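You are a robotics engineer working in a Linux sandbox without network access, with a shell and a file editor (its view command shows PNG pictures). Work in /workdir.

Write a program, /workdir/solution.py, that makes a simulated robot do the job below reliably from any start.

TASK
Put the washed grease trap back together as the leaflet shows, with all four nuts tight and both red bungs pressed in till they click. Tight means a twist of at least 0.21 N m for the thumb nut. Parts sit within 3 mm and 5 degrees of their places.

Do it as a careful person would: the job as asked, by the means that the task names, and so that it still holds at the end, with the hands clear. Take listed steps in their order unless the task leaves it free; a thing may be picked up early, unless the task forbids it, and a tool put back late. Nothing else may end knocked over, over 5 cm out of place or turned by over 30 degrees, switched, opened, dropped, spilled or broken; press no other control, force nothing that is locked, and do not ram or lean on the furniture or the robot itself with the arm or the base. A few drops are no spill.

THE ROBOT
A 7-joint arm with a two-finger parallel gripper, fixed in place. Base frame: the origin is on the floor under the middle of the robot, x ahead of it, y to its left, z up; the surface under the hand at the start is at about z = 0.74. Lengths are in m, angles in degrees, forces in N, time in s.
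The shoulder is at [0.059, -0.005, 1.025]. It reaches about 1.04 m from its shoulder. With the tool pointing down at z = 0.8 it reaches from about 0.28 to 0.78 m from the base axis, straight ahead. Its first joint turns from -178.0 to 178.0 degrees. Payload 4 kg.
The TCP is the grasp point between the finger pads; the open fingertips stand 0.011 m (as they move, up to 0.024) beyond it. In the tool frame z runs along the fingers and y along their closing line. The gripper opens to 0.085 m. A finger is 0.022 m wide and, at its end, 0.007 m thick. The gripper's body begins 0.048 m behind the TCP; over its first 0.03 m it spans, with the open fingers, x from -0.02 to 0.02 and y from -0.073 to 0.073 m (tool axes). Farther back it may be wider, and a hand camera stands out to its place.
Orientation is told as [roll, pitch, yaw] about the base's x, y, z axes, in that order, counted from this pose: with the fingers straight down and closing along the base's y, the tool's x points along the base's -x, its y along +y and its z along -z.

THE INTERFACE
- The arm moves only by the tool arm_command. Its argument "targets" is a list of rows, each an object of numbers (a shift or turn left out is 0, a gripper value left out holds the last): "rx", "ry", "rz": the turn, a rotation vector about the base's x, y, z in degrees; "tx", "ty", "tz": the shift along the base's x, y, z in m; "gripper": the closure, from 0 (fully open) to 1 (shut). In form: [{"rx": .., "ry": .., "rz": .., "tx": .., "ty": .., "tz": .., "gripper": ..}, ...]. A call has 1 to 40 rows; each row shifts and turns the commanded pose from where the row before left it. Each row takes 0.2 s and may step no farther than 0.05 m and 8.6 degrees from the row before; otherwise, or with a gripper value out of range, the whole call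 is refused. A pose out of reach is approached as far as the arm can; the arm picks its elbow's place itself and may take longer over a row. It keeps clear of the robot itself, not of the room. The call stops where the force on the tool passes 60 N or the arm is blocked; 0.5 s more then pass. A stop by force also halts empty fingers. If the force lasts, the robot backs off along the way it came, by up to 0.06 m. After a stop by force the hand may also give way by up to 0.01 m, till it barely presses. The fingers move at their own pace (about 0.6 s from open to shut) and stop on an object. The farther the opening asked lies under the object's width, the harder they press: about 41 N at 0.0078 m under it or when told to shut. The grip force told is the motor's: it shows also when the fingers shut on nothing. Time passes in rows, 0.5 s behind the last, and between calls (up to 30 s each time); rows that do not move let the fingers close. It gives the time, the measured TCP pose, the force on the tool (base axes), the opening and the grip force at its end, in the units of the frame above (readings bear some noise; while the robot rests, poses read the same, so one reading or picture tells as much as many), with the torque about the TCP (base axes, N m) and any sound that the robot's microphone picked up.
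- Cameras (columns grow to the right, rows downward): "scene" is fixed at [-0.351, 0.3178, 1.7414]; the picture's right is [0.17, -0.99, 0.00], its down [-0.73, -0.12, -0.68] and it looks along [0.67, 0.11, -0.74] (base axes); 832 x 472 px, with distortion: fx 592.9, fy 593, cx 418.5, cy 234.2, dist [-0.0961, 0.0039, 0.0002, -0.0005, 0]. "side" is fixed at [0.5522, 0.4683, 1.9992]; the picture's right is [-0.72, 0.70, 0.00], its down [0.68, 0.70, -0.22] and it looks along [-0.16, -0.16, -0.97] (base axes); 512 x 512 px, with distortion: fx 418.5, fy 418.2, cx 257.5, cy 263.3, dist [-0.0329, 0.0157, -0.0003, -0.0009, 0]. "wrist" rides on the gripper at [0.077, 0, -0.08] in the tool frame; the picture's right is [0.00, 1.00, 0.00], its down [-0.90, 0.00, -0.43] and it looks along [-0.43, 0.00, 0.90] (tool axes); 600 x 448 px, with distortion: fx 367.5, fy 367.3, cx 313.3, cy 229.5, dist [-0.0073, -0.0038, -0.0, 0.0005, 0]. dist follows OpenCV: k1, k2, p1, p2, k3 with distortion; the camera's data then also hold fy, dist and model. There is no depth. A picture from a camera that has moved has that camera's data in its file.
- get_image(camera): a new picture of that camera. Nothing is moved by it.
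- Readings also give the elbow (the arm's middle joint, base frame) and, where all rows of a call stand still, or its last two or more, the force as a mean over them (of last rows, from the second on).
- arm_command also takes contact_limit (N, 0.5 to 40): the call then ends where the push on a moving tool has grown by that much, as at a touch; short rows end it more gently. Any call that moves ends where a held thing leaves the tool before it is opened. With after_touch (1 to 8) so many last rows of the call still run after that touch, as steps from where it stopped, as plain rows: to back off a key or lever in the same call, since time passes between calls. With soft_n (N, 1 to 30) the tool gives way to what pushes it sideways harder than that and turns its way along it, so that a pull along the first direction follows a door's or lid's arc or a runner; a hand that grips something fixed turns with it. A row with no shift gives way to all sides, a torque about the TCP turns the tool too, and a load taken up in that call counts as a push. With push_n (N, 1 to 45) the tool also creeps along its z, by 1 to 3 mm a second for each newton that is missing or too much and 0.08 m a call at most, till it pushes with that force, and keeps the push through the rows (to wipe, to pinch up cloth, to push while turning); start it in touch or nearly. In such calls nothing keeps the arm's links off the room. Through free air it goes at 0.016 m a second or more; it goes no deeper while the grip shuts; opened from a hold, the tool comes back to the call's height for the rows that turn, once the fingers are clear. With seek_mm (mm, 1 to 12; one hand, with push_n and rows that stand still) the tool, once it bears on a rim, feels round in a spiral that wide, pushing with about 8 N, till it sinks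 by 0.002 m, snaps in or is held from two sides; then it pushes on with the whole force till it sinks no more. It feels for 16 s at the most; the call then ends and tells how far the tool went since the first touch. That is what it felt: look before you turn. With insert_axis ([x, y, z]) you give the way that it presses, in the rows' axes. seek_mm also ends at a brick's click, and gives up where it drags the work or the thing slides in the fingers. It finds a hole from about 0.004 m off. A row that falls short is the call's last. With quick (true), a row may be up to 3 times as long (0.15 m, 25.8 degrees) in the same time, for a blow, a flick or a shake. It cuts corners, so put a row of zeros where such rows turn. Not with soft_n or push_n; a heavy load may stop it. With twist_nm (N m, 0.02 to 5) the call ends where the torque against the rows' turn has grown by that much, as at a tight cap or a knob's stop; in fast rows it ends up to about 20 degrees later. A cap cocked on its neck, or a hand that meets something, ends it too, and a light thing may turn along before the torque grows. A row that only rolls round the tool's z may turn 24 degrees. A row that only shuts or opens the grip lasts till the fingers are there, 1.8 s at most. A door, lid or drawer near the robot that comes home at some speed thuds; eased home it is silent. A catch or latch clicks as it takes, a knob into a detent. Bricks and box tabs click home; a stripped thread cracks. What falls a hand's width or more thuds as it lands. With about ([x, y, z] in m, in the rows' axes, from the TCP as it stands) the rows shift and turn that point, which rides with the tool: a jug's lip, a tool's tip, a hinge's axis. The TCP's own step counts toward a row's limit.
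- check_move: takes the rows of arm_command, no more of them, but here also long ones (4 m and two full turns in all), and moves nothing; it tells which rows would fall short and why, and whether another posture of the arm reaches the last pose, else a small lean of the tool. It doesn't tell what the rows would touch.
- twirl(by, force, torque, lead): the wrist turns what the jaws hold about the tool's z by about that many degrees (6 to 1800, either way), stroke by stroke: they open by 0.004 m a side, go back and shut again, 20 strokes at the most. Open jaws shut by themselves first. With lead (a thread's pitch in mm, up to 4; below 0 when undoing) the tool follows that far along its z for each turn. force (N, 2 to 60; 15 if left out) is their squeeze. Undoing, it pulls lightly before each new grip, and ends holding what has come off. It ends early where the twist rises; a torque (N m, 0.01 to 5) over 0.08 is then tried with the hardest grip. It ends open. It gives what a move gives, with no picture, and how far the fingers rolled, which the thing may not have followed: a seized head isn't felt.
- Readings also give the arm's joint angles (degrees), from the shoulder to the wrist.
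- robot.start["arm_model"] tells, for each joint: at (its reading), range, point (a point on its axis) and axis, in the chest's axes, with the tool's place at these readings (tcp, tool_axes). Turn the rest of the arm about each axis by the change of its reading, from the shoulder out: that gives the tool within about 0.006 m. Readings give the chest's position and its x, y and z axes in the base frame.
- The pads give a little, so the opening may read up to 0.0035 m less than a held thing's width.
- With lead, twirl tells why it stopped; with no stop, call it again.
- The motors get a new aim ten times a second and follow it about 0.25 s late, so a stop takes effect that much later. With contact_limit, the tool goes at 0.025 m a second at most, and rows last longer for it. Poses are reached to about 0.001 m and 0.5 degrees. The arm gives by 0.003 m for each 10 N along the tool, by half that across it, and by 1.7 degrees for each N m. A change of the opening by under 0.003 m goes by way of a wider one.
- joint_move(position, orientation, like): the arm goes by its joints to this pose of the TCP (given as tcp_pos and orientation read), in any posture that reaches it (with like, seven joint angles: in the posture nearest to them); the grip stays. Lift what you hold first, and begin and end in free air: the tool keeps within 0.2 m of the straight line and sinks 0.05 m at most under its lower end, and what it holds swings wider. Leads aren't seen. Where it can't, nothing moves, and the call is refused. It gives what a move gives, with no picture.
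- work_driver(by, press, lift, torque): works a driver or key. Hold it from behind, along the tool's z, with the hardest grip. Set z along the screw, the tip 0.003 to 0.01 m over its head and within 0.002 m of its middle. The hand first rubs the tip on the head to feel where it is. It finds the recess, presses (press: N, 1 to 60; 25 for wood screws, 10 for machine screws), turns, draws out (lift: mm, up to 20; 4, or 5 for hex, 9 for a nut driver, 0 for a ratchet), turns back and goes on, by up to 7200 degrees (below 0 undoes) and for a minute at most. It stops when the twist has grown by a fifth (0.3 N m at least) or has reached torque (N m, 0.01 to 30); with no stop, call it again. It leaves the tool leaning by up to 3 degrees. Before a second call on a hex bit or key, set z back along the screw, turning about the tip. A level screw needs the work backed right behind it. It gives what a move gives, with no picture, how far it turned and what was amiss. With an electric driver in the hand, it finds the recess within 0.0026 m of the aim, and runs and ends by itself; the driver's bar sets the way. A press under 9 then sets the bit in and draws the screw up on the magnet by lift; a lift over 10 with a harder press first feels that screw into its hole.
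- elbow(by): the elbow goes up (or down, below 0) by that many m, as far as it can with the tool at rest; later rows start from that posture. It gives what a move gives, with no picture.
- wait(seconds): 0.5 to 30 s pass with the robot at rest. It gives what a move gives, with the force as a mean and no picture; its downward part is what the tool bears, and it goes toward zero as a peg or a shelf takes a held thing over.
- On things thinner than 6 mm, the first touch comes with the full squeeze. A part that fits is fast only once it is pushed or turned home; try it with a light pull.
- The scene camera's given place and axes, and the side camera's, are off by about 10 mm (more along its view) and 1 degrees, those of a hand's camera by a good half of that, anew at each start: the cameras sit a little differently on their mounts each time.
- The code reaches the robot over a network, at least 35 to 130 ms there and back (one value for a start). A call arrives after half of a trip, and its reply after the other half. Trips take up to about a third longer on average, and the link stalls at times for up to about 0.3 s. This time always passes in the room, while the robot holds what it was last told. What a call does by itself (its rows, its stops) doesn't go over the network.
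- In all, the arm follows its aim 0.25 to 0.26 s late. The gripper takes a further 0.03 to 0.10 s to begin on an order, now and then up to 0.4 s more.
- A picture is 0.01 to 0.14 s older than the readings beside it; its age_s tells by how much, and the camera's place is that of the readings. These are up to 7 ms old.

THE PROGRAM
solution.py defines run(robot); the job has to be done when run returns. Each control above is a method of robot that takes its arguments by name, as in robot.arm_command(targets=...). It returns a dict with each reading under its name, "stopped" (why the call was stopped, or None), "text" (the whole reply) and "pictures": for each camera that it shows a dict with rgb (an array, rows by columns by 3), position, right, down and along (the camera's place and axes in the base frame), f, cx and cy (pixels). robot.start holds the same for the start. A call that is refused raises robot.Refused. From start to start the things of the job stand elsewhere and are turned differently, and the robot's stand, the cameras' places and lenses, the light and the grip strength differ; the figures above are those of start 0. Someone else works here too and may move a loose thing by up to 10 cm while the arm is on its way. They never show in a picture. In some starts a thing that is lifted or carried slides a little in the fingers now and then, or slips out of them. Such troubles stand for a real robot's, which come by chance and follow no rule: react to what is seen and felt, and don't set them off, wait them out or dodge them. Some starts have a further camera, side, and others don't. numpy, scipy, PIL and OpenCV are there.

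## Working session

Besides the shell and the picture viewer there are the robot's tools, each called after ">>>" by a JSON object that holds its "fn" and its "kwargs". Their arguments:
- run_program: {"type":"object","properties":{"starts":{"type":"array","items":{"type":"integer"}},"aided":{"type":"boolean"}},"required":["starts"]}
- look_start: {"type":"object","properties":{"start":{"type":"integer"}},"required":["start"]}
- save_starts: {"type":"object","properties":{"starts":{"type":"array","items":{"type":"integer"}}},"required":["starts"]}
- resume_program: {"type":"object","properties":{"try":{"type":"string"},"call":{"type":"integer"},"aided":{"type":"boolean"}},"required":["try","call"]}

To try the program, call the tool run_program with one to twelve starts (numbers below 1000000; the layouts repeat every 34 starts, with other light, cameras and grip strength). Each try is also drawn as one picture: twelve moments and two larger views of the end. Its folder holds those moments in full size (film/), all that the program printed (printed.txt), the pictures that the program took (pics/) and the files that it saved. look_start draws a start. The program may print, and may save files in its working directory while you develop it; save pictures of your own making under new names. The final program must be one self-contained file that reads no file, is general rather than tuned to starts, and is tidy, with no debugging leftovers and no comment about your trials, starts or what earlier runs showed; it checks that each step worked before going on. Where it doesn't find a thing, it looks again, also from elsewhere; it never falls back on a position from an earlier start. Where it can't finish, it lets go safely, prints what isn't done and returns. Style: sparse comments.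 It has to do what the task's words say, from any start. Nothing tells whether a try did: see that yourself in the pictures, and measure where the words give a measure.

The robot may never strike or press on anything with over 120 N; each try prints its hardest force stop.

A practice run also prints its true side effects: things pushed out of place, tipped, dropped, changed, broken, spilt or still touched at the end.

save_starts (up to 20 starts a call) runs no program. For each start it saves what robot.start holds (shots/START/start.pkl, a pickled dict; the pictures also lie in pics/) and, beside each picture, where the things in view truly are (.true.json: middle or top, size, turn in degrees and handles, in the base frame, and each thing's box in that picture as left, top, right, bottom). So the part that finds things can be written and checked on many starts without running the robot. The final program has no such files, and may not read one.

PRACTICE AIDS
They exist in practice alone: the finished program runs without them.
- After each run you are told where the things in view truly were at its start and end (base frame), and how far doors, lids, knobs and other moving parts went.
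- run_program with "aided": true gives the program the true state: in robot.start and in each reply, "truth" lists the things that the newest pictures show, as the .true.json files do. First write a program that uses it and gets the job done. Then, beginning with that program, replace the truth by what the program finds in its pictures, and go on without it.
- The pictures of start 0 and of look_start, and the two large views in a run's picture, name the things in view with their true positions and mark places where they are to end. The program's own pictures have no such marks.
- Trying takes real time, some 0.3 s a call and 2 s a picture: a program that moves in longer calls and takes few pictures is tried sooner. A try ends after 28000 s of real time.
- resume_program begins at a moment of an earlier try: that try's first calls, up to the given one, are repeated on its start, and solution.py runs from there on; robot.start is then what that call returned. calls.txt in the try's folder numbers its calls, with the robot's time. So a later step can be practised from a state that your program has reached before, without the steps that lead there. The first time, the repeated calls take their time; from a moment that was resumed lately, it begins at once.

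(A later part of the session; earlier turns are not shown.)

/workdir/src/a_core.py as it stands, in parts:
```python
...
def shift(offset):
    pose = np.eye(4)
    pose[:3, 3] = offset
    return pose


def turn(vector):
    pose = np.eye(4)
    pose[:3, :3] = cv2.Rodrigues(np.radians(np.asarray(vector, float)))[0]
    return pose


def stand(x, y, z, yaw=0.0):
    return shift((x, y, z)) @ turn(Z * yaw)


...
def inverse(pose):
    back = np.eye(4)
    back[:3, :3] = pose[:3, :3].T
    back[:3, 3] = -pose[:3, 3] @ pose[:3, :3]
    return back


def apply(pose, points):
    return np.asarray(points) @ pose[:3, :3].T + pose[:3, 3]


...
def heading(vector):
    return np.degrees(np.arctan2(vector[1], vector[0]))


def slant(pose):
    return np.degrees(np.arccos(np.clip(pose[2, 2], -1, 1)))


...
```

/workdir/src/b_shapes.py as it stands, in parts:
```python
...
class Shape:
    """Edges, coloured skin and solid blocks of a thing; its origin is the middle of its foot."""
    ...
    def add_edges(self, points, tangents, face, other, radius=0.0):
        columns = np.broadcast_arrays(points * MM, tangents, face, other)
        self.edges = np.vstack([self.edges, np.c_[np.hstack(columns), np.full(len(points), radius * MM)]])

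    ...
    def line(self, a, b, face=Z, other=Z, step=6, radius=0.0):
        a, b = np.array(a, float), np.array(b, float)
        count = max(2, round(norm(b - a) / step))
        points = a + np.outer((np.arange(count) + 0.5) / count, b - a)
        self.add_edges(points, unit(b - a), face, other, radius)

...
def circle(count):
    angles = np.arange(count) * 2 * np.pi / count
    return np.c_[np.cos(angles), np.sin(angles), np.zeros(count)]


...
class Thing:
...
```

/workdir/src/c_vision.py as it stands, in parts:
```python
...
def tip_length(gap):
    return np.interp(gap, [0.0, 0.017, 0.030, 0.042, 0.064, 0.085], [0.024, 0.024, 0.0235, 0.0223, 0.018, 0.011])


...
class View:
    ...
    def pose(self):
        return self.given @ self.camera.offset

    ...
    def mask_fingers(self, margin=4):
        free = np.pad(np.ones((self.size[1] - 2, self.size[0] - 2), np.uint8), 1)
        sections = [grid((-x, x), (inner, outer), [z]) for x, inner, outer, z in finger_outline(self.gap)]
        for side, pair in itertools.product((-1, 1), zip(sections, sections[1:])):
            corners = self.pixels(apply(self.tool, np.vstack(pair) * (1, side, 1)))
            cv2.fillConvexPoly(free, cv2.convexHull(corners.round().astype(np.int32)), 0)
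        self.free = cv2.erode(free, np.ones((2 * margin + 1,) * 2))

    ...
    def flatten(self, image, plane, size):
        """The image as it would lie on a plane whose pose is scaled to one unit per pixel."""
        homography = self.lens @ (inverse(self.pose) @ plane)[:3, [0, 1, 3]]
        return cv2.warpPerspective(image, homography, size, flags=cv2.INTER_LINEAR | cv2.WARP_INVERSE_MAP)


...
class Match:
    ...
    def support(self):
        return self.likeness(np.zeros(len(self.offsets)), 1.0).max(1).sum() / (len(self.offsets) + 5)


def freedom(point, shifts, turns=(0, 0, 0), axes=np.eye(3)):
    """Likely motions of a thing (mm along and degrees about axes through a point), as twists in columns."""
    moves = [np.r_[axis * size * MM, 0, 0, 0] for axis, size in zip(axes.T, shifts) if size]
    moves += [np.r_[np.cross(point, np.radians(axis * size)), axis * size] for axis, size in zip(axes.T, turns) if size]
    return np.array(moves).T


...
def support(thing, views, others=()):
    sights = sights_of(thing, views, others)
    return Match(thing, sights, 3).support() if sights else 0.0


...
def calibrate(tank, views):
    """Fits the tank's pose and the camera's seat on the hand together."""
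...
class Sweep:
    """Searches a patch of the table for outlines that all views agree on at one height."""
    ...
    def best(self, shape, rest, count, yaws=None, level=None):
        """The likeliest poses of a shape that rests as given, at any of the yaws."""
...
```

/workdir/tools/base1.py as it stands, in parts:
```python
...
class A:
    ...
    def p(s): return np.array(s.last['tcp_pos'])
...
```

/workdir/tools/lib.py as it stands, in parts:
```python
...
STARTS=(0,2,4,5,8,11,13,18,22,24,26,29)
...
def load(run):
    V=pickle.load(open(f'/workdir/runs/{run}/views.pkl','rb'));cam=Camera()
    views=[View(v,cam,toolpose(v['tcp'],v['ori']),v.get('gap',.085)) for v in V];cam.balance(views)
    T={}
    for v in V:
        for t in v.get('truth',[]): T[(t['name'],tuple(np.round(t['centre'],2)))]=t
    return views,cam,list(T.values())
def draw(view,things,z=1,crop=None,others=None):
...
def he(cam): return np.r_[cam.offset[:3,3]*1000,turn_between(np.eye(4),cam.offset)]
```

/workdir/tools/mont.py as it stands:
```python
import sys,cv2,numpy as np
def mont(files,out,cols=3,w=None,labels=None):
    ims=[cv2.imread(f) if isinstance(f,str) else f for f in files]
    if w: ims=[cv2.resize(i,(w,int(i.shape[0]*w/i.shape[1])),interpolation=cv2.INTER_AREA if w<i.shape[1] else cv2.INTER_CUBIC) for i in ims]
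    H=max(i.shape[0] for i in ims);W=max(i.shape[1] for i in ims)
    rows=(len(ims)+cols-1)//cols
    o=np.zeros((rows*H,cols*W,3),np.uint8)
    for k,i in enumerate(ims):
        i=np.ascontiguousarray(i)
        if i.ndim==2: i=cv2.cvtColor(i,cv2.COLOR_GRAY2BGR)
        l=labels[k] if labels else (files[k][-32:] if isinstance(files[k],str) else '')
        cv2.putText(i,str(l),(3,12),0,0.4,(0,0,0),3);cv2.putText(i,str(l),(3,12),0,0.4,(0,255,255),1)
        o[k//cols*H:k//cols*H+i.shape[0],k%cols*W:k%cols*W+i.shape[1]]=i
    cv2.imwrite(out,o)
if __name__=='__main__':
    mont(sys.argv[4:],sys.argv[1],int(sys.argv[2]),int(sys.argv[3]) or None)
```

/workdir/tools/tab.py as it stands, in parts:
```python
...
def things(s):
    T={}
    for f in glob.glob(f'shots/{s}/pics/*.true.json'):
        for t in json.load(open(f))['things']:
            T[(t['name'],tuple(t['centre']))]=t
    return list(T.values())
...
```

View /workdir/v/a.png

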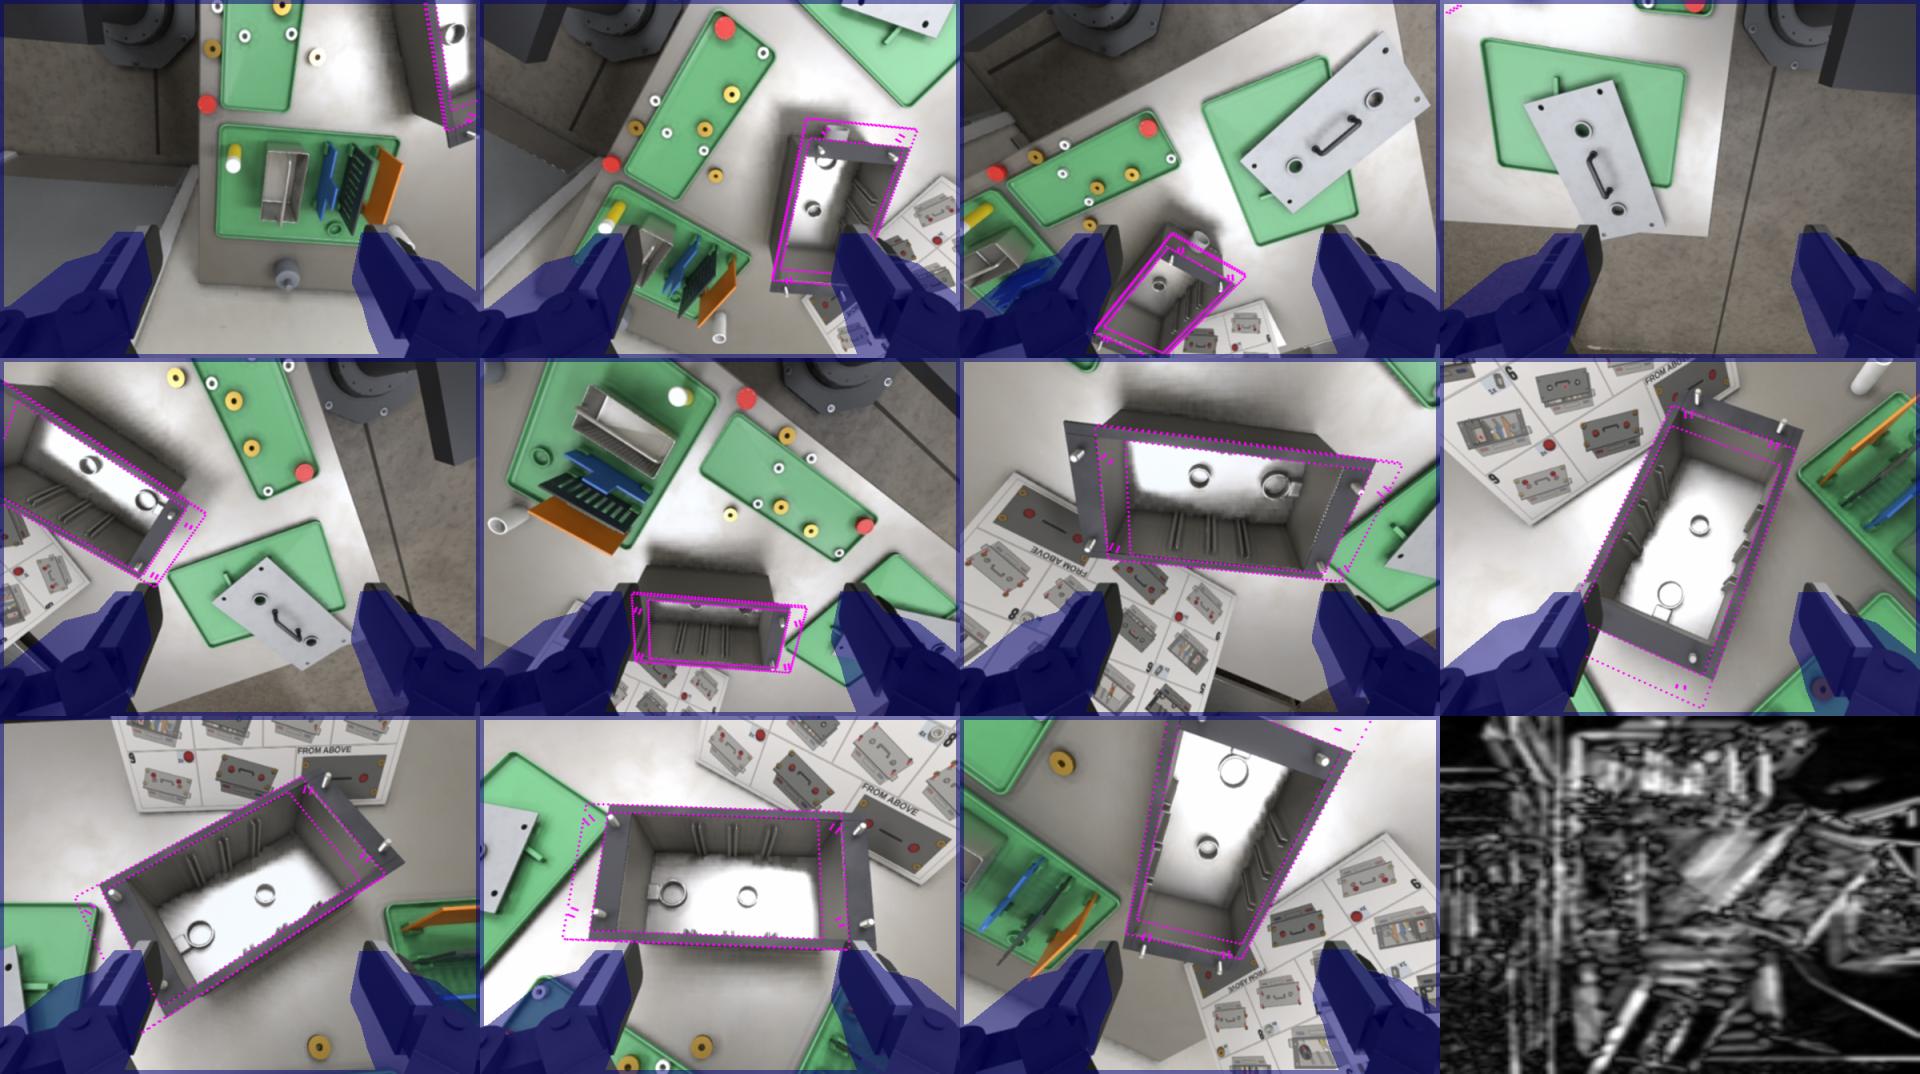

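```bash
cd /workdir; cat > /tmp/t2.py <<'E'
import sys;sys.path.insert(0,'/workdir/tools')
from lib import *
views,cam,T=load('006_start1')
tank,q=calibrate(Thing(TANK,stand(.562,.001,.74,66.9)),views[:9]);print(q,tank.place,he(cam))
C=pickle.load(open('v/cal.pkl','rb'));C[1]=(cam.offset,tank.pose)
for v in views: v.mask_fingers(0)
L=[draw(v,[])[250:] for v in views[9:15]]
print(apply(inverse(views[9].tool),views[9].given[:3,3]))
for s in (29,11,13,4):
    views,cam,T=load(f'011_start{s}');t=[t for t in T if 'tank' in t['name']][0]
    tank,q=calibrate(Thing(TANK,stand(*t['centre'][:2],.74,t['yaw'])),views);print(q,tank.place,he(cam),apply(inverse(views[9].tool),views[9].given[:3,3]));C[s]=(cam.offset,tank.pose)
    views[0].mask_fingers(0);L.append(draw(views[0],[])[250:])
mont(L,'v/a.png',2,900);pickle.dump(C,open('v/cal.pkl','wb'))
E
python3 /tmp/t2.py
```

```text
0.7528073387501985 [0.562 0.001 0.741] [-4.146 -3.164 -1.547 -0.825  0.469 -0.338]
[ 0.077 -0.    -0.081]
0.7458742993500992 [ 0.74 -0.05  0.74] [ -4.254   4.775 -10.078  -0.299   0.039   0.024] [ 0.077 -0.    -0.08 ]
0.7891388260711795 [ 0.3   -0.435  0.74 ] [ 5.    -3.321 -8.485  0.577 -0.193 -0.559] [ 0.077 -0.    -0.081]
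0.8014236595253648 [0.507 0.493 0.74 ] [-1.841 -0.711  7.161 -0.059  0.517 -0.014] [ 0.077 -0.    -0.08 ]
0.7931381616991573 [0.445 0.492 0.741] [ 6.871  4.555  2.344 -0.049 -0.189  0.855] [ 0.077 -0.    -0.081]
```

View /workdir/v/a.png

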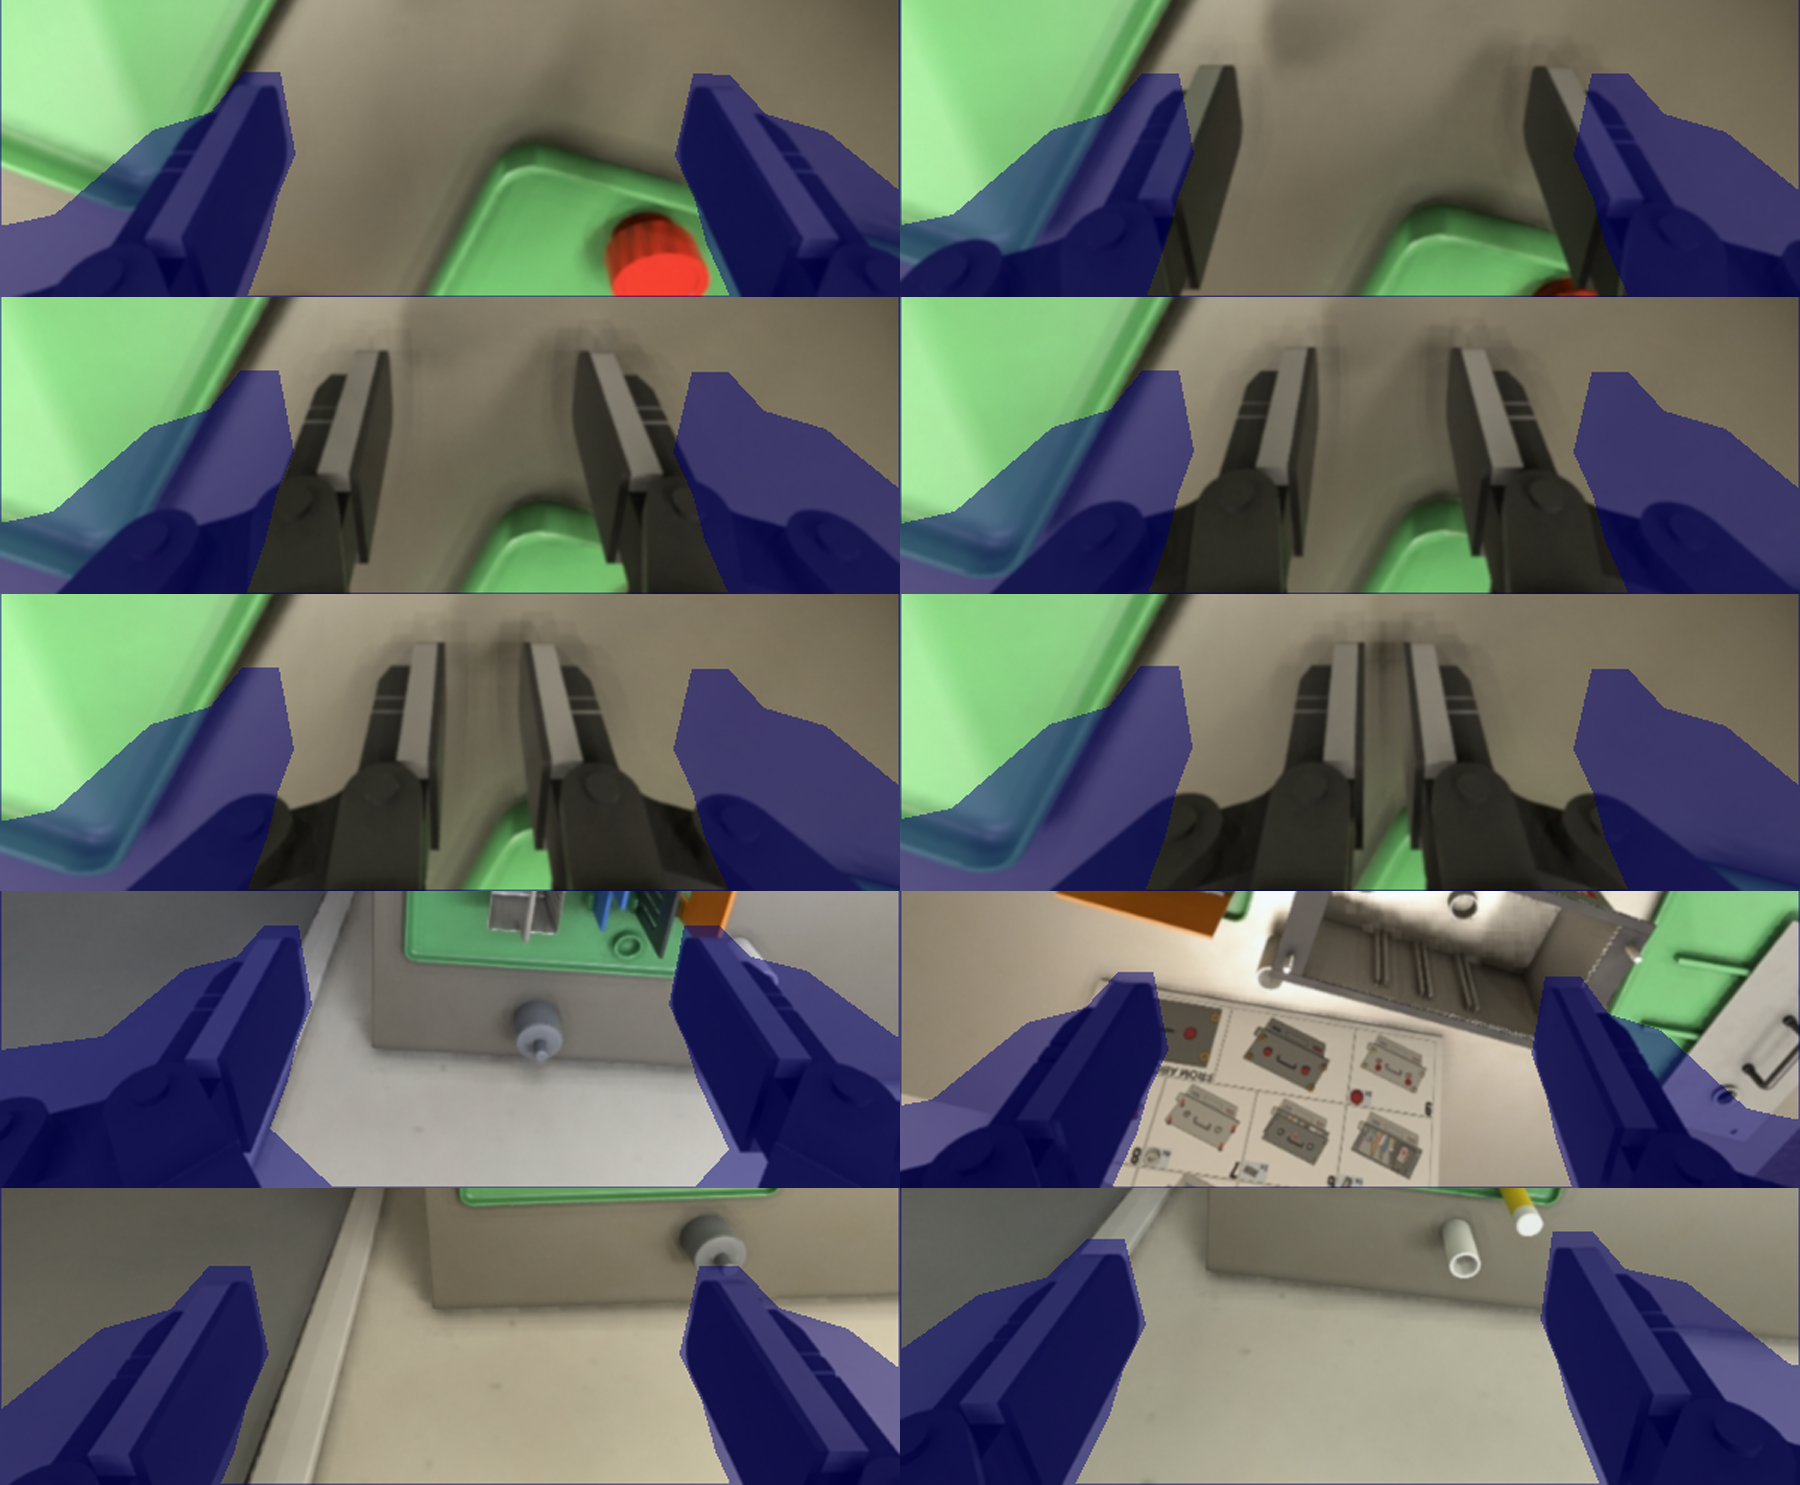

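```bash
cd /workdir; cat > /tmp/t2.py <<'E'
import sys;sys.path.insert(0,'/workdir/tools')
from lib import *
C=pickle.load(open('v/cal.pkl','rb'))
def pad(side):
    s=Shape('pad');n=-side*Y
    s.line((-11,0,-2),(-11,0,-34),n,n,1.5);s.line((-10,0,0),(10,0,0),n,n,1.5)
    s.line((11,side*1,0),(11,side*6,0),X,X,.5);s.line((11,0,-2),(11,0,-34),n,n,1.5)
    return s
L=[]
def one(v,gap,tag):
    r=[];ts=[]
    for side in (-1,1):
        v.free[:]=1
        t=Thing(pad(side),v.tool@shift((0,side*gap/2,tip_length(gap)-.002)))
        t,q=fit(t,[v],freedom(t.place,(2,0,3),axes=v.tool[:3,:3]),reaches=(10,6,4,3))
        r+=[*(apply(inverse(v.tool),t.place)*1000),q];ts.append(t)
    print(tag,np.round(r,2));L.append(draw(v,ts,2)[540:,200:1100])
for s in STARTS:
    views,cam,T=load(f'011_start{s}');cam.offset=C[s][0]
    one(views[8],.085,s)
views,cam,T=load('006_start1');cam.offset=C[1][0]
for v,g in zip(views[9:],(85,64,42,30,17,8)): one(v,g*MM,g)
mont(L[:4]+L[-4:],'v/a.png',2,900)
E
python3 /tmp/t2.py; grep -n "grip" runs/006_start1/printed.txt | cut -c1-170 | head -12
```

```text
0 [  1.65 -42.5    9.57   0.84   0.31  42.5    9.43   0.71]
2 [  0.95 -42.5    7.35   0.68   0.98  42.5    7.61   0.63]
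4 [  0.82 -42.5    7.49   0.68   0.52  42.5    8.88   0.72]
5 [ -0.18 -42.5    8.91   0.7    1.35  42.5    7.9    0.57]
8 [ -0.18 -42.5    8.26   0.7    1.22  42.5   10.     0.72]
11 [  0.78 -42.5    9.7    0.83   0.68  42.5    9.16   0.82]
13 [  0.1  -42.5    7.62   0.69   0.43  42.5    7.3    0.64]
18 [  0.94 -42.5    6.5    0.71   0.58  42.5    9.27   0.73]
22 [  0.97 -42.5    7.59   0.64   0.82  42.5   10.35   0.68]
24 [  1.19 -42.5    7.06   0.66   1.14  42.5    7.2    0.63]
26 [  1.27 -42.5    6.43   0.68   0.43  42.5    9.08   0.68]
29 [ -0.08 -42.5    9.11   0.63   1.62  42.5    6.18   0.68]
85 [  1.17 -42.5    7.27   0.38  -0.12  42.5    8.16   0.51]
64 [  0.64 -32.    13.69   0.49   0.65  32.    16.25   0.54]
42 [  1.01 -21.    17.34   0.71   0.13  21.    19.55   0.43]
30 [  1.74 -15.    17.47   0.73  -0.37  15.    19.94   0.46]
17 [ 1.19 -8.5  18.87  0.67 -0.43  8.5  20.83  0.67]
8 [-0.55 -4.   21.15  0.53  1.55  4.   17.59  0.53]
49:grip_force: 0.2
```

View /workdir/v/a.png

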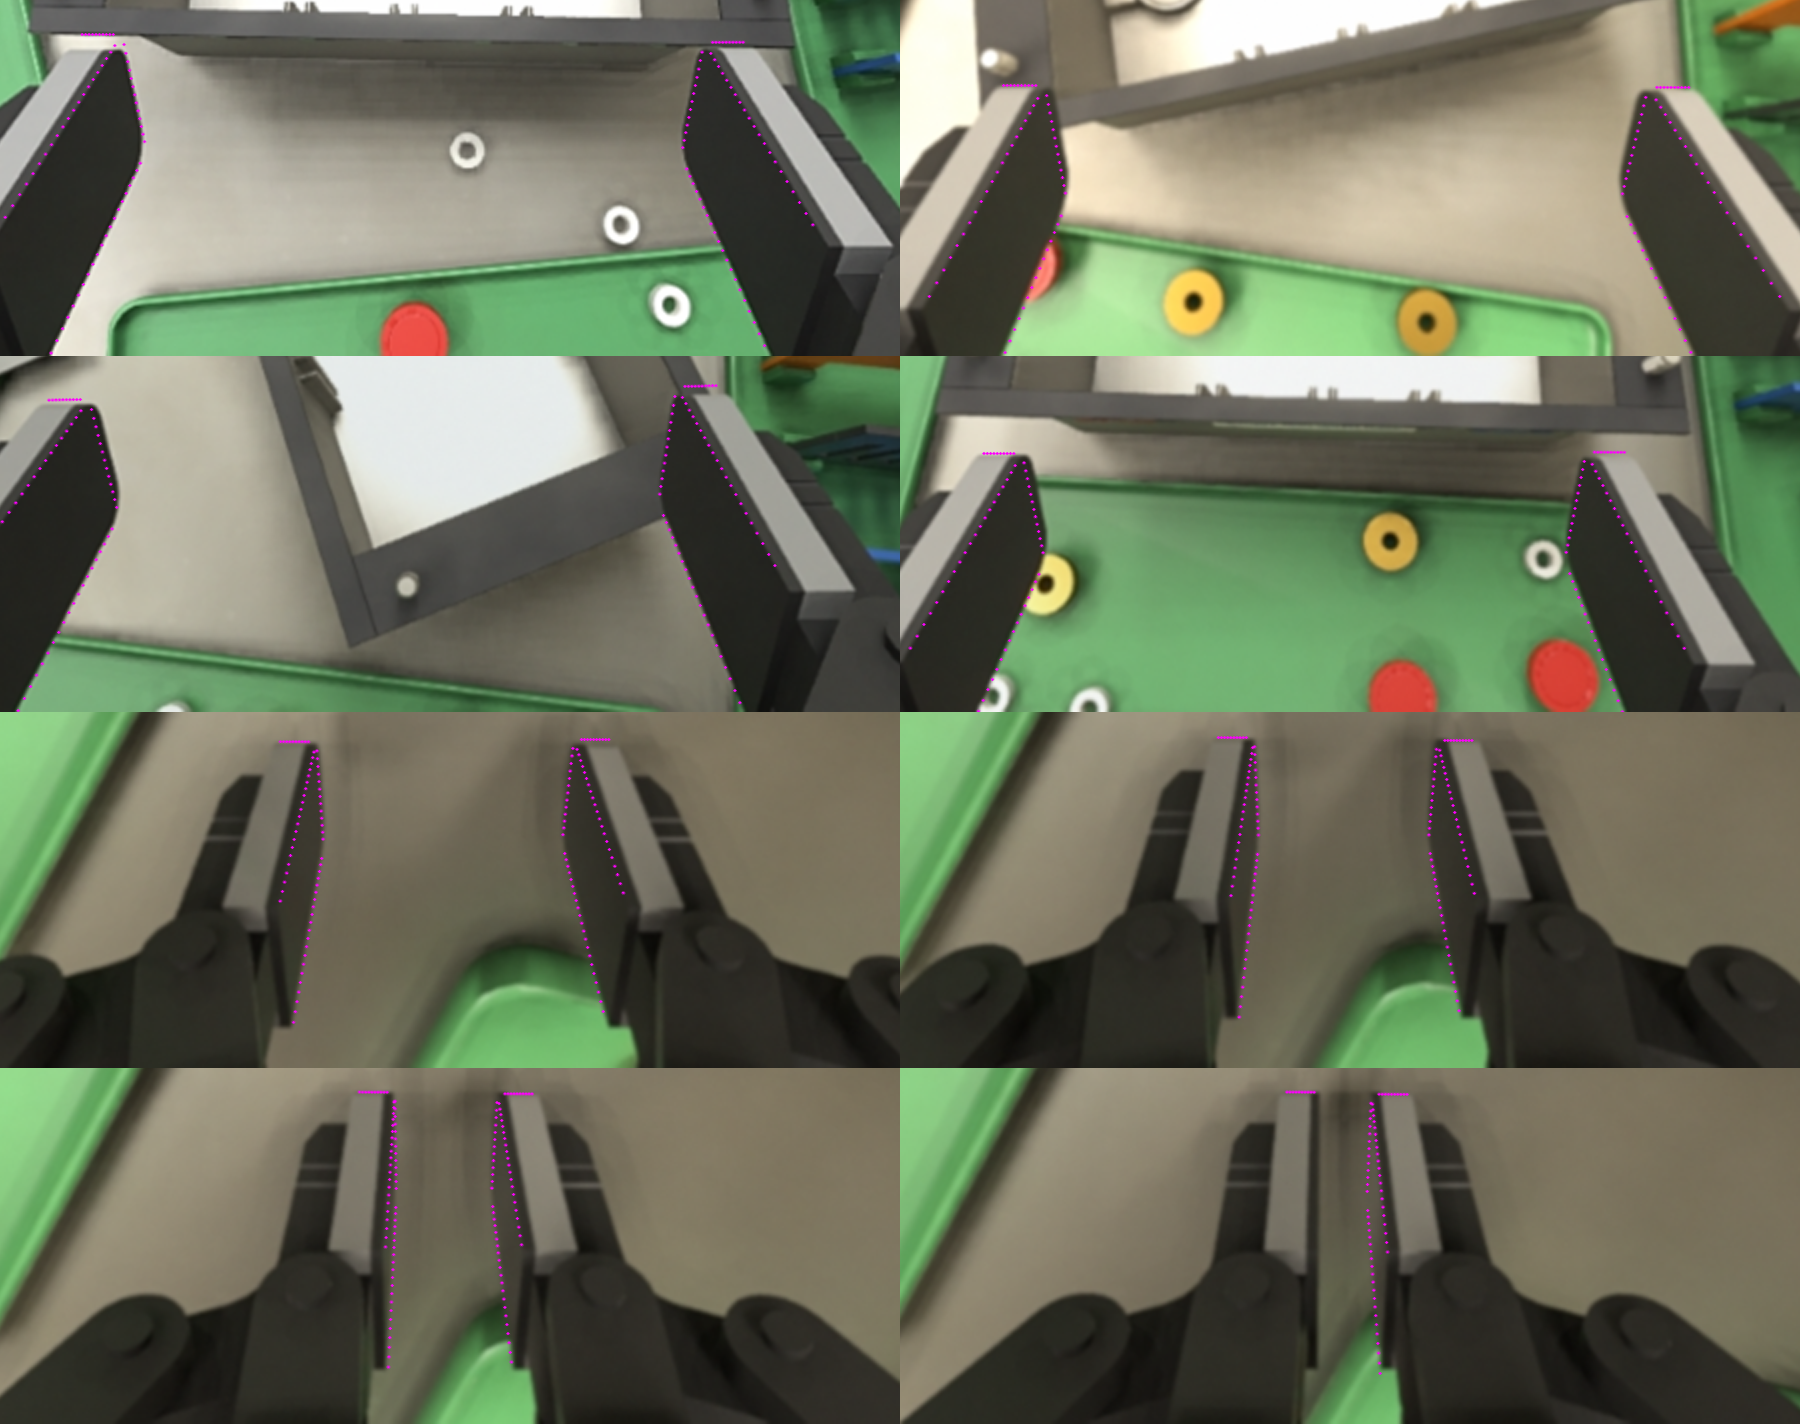

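```bash
cd /workdir; cat > /tmp/t2.py <<'E'
import sys;sys.path.insert(0,'/workdir/tools')
from lib import *
import warnings;warnings.simplefilter('ignore')
C=pickle.load(open('v/cal.pkl','rb'))
B=Shape('bench',0,360);B.line((0,-600,0),(0,600,0),step=15);B.line((0,-600,0),(450,-600,0),step=15);B.line((0,600,0),(450,600,0),step=15)
L=[];out={}
for s in STARTS:
    views,cam,T=load(f'011_start{s}');cam.offset=C[s][0];tank=Thing(TANK,C[s][1])
    for v in views: v.mask_fingers()
    az=np.mean([heading(v.tool[:3,3]-(.06,0,0)) for v in views[:6]])
    t0=time.time()
    sw=Sweep(views,turn(Z*az)@shift(X*.4),(.55,.85),3*MM,2)
    c=sw.best(B,shift(Z*TABLE),3,np.arange(-25,25,1))
    r=[fit(Thing(B,p),views,freedom(p[:3,3],(10,10,0),(0,0,1)),[tank],(10,5,3)) for p in c]
    b,q=max(r,key=lambda x:x[1]);out[s]=b.pose
    print(s,'az %.0f'%az,b.place,'%.1f'%heading(b.pose[:,0]),np.array([x[1] for x in r]),'%.1f'%(time.time()-t0),apply(inverse(b.pose),(0,0,0)))
    plane=b.pose@shift((-.05,-.7,0.005))@np.diag([.002,.002,1,1]);size=(450,700)
    S=np.array([np.where(v.flatten(v.free,plane,size)[...,None]>0,v.flatten(v.rgb,plane,size),np.nan) for v in views])
    im=np.nan_to_num(np.nanmedian(S,0)).astype(np.uint8)[...,::-1].copy()
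    for y in range(0,700,50): cv2.line(im,(0,y),(8,y),(0,255,255))
    for x in range(25,450,50): cv2.line(im,(x,0),(x,8),(0,255,255));cv2.line(im,(x,692),(x,700),(0,255,255))
    L.append(im.transpose(1,0,2)[::-1,::-1])
mont(L,'v/a.png',3,660,STARTS);pickle.dump(out,open('v/bench.pkl','wb'))
E
python3 /tmp/t2.py
```

```text
0 az 38 [0.278 0.142 0.74 ] 45.0 [0.775 0.563 0.662] 0.6 [-0.297  0.096 -0.74 ]
2 az 49 [0.243 0.247 0.74 ] 45.0 [0.788 0.369 0.74 ] 0.6 [-0.346 -0.003 -0.74 ]
4 az 54 [0.173 0.248 0.74 ] 44.9 [0.765 0.557 0.644] 0.6 [-0.298 -0.053 -0.74 ]
5 az 45 [0.315 0.247 0.74 ] 45.0 [0.816 0.442 0.74 ] 0.7 [-0.397  0.048 -0.74 ]
8 az -3 [ 0.398 -0.048  0.74 ] -0.0 [0.827 0.556 0.544] 0.7 [-0.398  0.048 -0.74 ]
11 az -57 [ 0.105 -0.244  0.74 ] -45.0 [0.751 0.521 0.67 ] 0.6 [-0.247  0.098 -0.74 ]
13 az 43 [0.279 0.212 0.74 ] 45.0 [0.822 0.595 0.727] 0.6 [-0.347  0.047 -0.74 ]
18 az 47 [0.245 0.246 0.74 ] 45.0 [0.836 0.661 0.681] 0.6 [-0.348 -0.001 -0.74 ]
22 az 47 [0.245 0.247 0.74 ] 45.0 [0.824 0.655 0.606] 0.6 [-0.348 -0.001 -0.74 ]
24 az 42 [0.242 0.176 0.74 ] 44.9 [0.727 0.345 0.407] 0.5 [-0.296  0.046 -0.74 ]
26 az 0 [0.398 0.004 0.74 ] 0.0 [0.842 0.61  0.711] 0.6 [-0.398 -0.004 -0.74 ]
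29 az 4 [ 0.346 -0.048  0.74 ] -0.1 [0.77  0.535 0.699] 0.6 [-0.346  0.047 -0.74 ]
```

View /workdir/v/a.png

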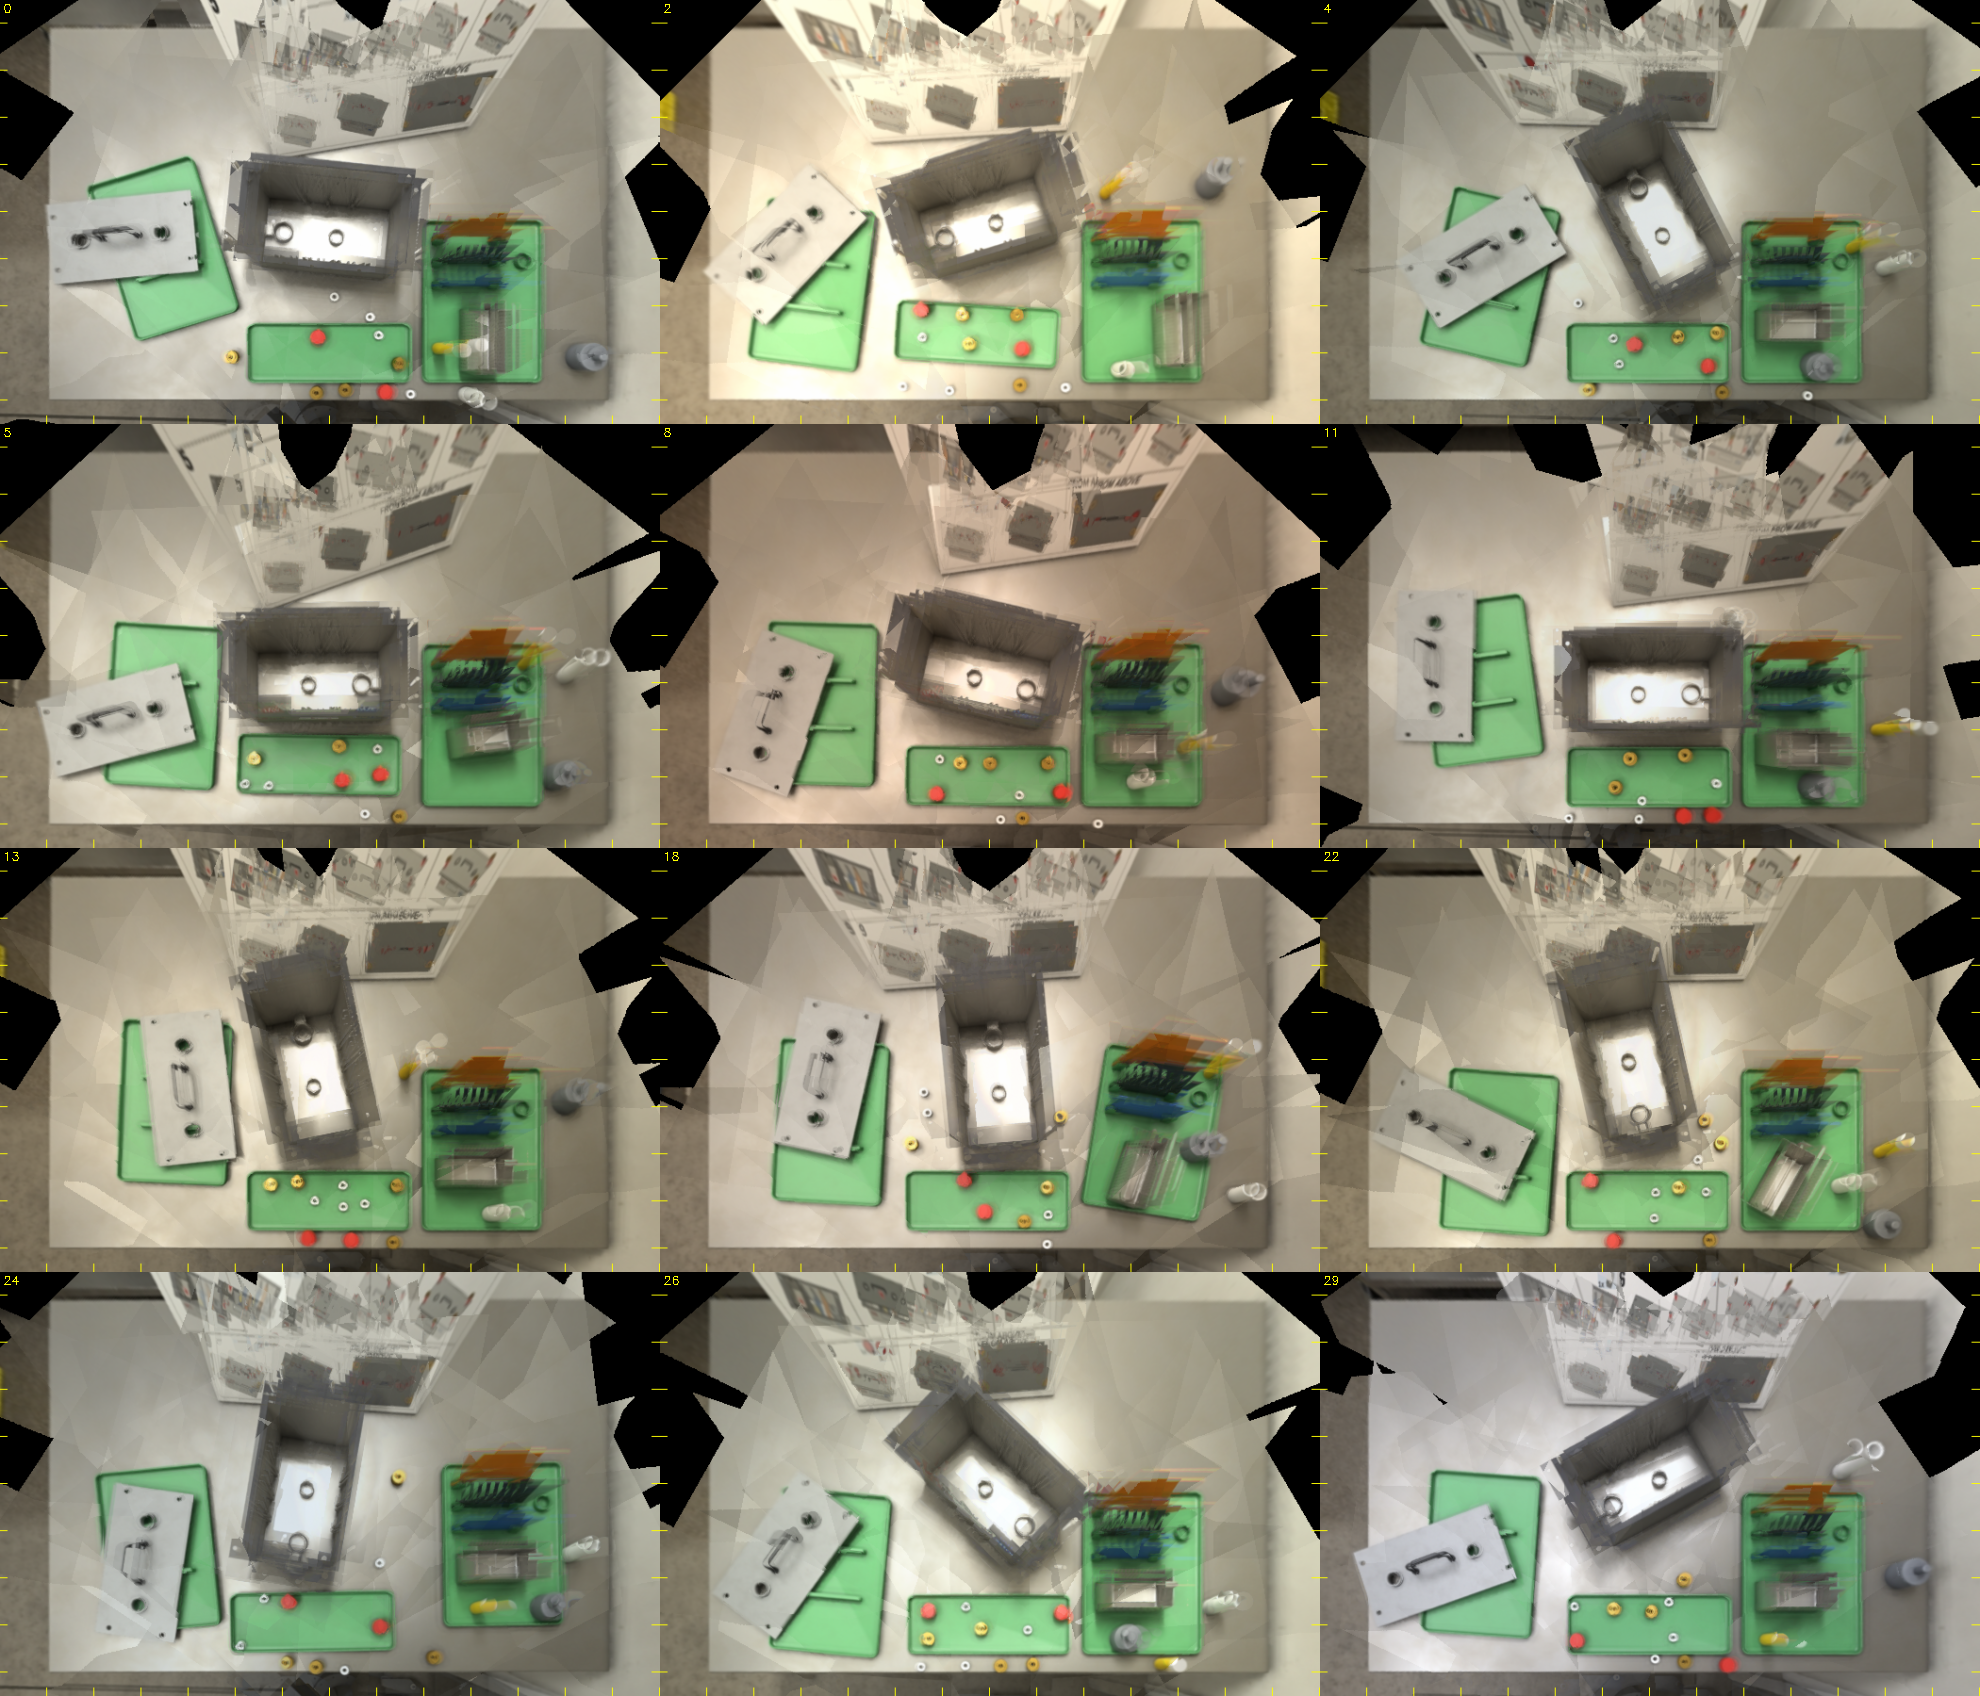

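```bash
cd /workdir; cat > /tmp/t2.py <<'E'
import sys;sys.path.insert(0,'/workdir/tools')
from lib import *
from scipy.optimize import minimize
C=pickle.load(open('v/cal.pkl','rb'));BE=pickle.load(open('v/bench.pkl','rb'))
sys.path.insert(0,'tools');from tab import things
views,cam,T=load('005_start1');cam.offset=C[1][0]
for v in views: v.mask_fingers()
T=things(1)
def face(v,pose,w,h,cell=.0004):
    plane=pose@shift((0,w/2,h))@np.array([[0,0,1,0],[-cell,0,0,0],[0,-cell,0,0],[0,0,0,1]]);n=(int(w/cell),int((h+.01)/cell))
    im=v.flatten(v.rgb,plane,n)[...,::-1].astype(np.uint8).copy()
    for k in range(-30,31):
        x=int((w/2+k*.01)/cell);cv2.line(im,(x,0),(x,12 if k%5==0 else 5),(0,255,255))
        y=int((h-k*.01)/cell);cv2.line(im,(0,y),(12 if k%5==0 else 5,y),(0,255,255));cv2.line(im,(n[0]//2,y),(n[0]//2+(12 if k%5==0 else 5),y),(0,255,255))
    return im
L=[]
for sh,n,I in ((ORANGE,'orange',(13,11)),(BLUE,'blue',(18,16)),(BLACK,'black',(16,19))):
    t=[t for t in T if n in t['name']][0];th=Thing(sh,stand(*t['centre'][:2],.744,t['yaw']))
    th,q=fit(th,views[11:20],freedom(th.place,(3,3,1),(0,1,2),th.pose[:3,:3]));print(n,q,th.place,t['centre'],slant(th.pose))
    for i in I: L.append(face(views[i],th.pose,.2,.12))
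tp=C[1][1]
for i in (18,13): L.append(face(views[i],tp@shift((-.17,0,0)),.2,.12))
v7,c7,_=load('007_start1');c7.offset=C[1][0]
v8,c8,_=load('008_start1');c8.offset=C[1][0]
tank=Thing(TANK,tp)
def stub(x,r,z):
    s=Shape('s');o=circle(40)[:,[2,0,1]]
    for sd in (-1,1):
        s.add_edges(o*r+(sd*x,0,z),np.cross(X,o),sd*X,o);s.rod((sd*135,0,z),(sd*x,0,z),r)
    return s
for sd in (0,1):
  best=[]
  for s in (4,13,18,22,24,26):
    vs,cm,_=load(f'011_start{s}');cm.offset=C[s][0];best.append((vs,Thing(TANK,C[s][1])))
  def sc(p):
    sh=stub(*p);sh.edges=sh.edges[(sh.edges[:,0]>0)==sd]
    return np.mean([support(Thing(sh,t.pose),vs[1:5],[t]) for vs,t in best])
  r=sorted(((sc(p),p) for p in itertools.product((150,155,160,165,170,175),(15,17.5,20),range(20,100,6))),reverse=True)[:3];print(sd,r)
mont(L,'v/a.png',4,490)
E
python3 /tmp/t2.py
```

```text
Traceback (most recent call last):
  File "/tmp/t2.py", line 6, in <module>
    views,cam,T=load('005_start1');cam.offset=C[1][0]
                ~~~~^^^^^^^^^^^^^^
  File "/workdir/tools/lib.py", line 15, in load
    for t in v.get('truth',[]): T[(t['name'],tuple(np.round(t['centre'],2)))]=t
             ~~~~~^^^^^^^^^^^^
TypeError: 'NoneType' object is not iterable
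```

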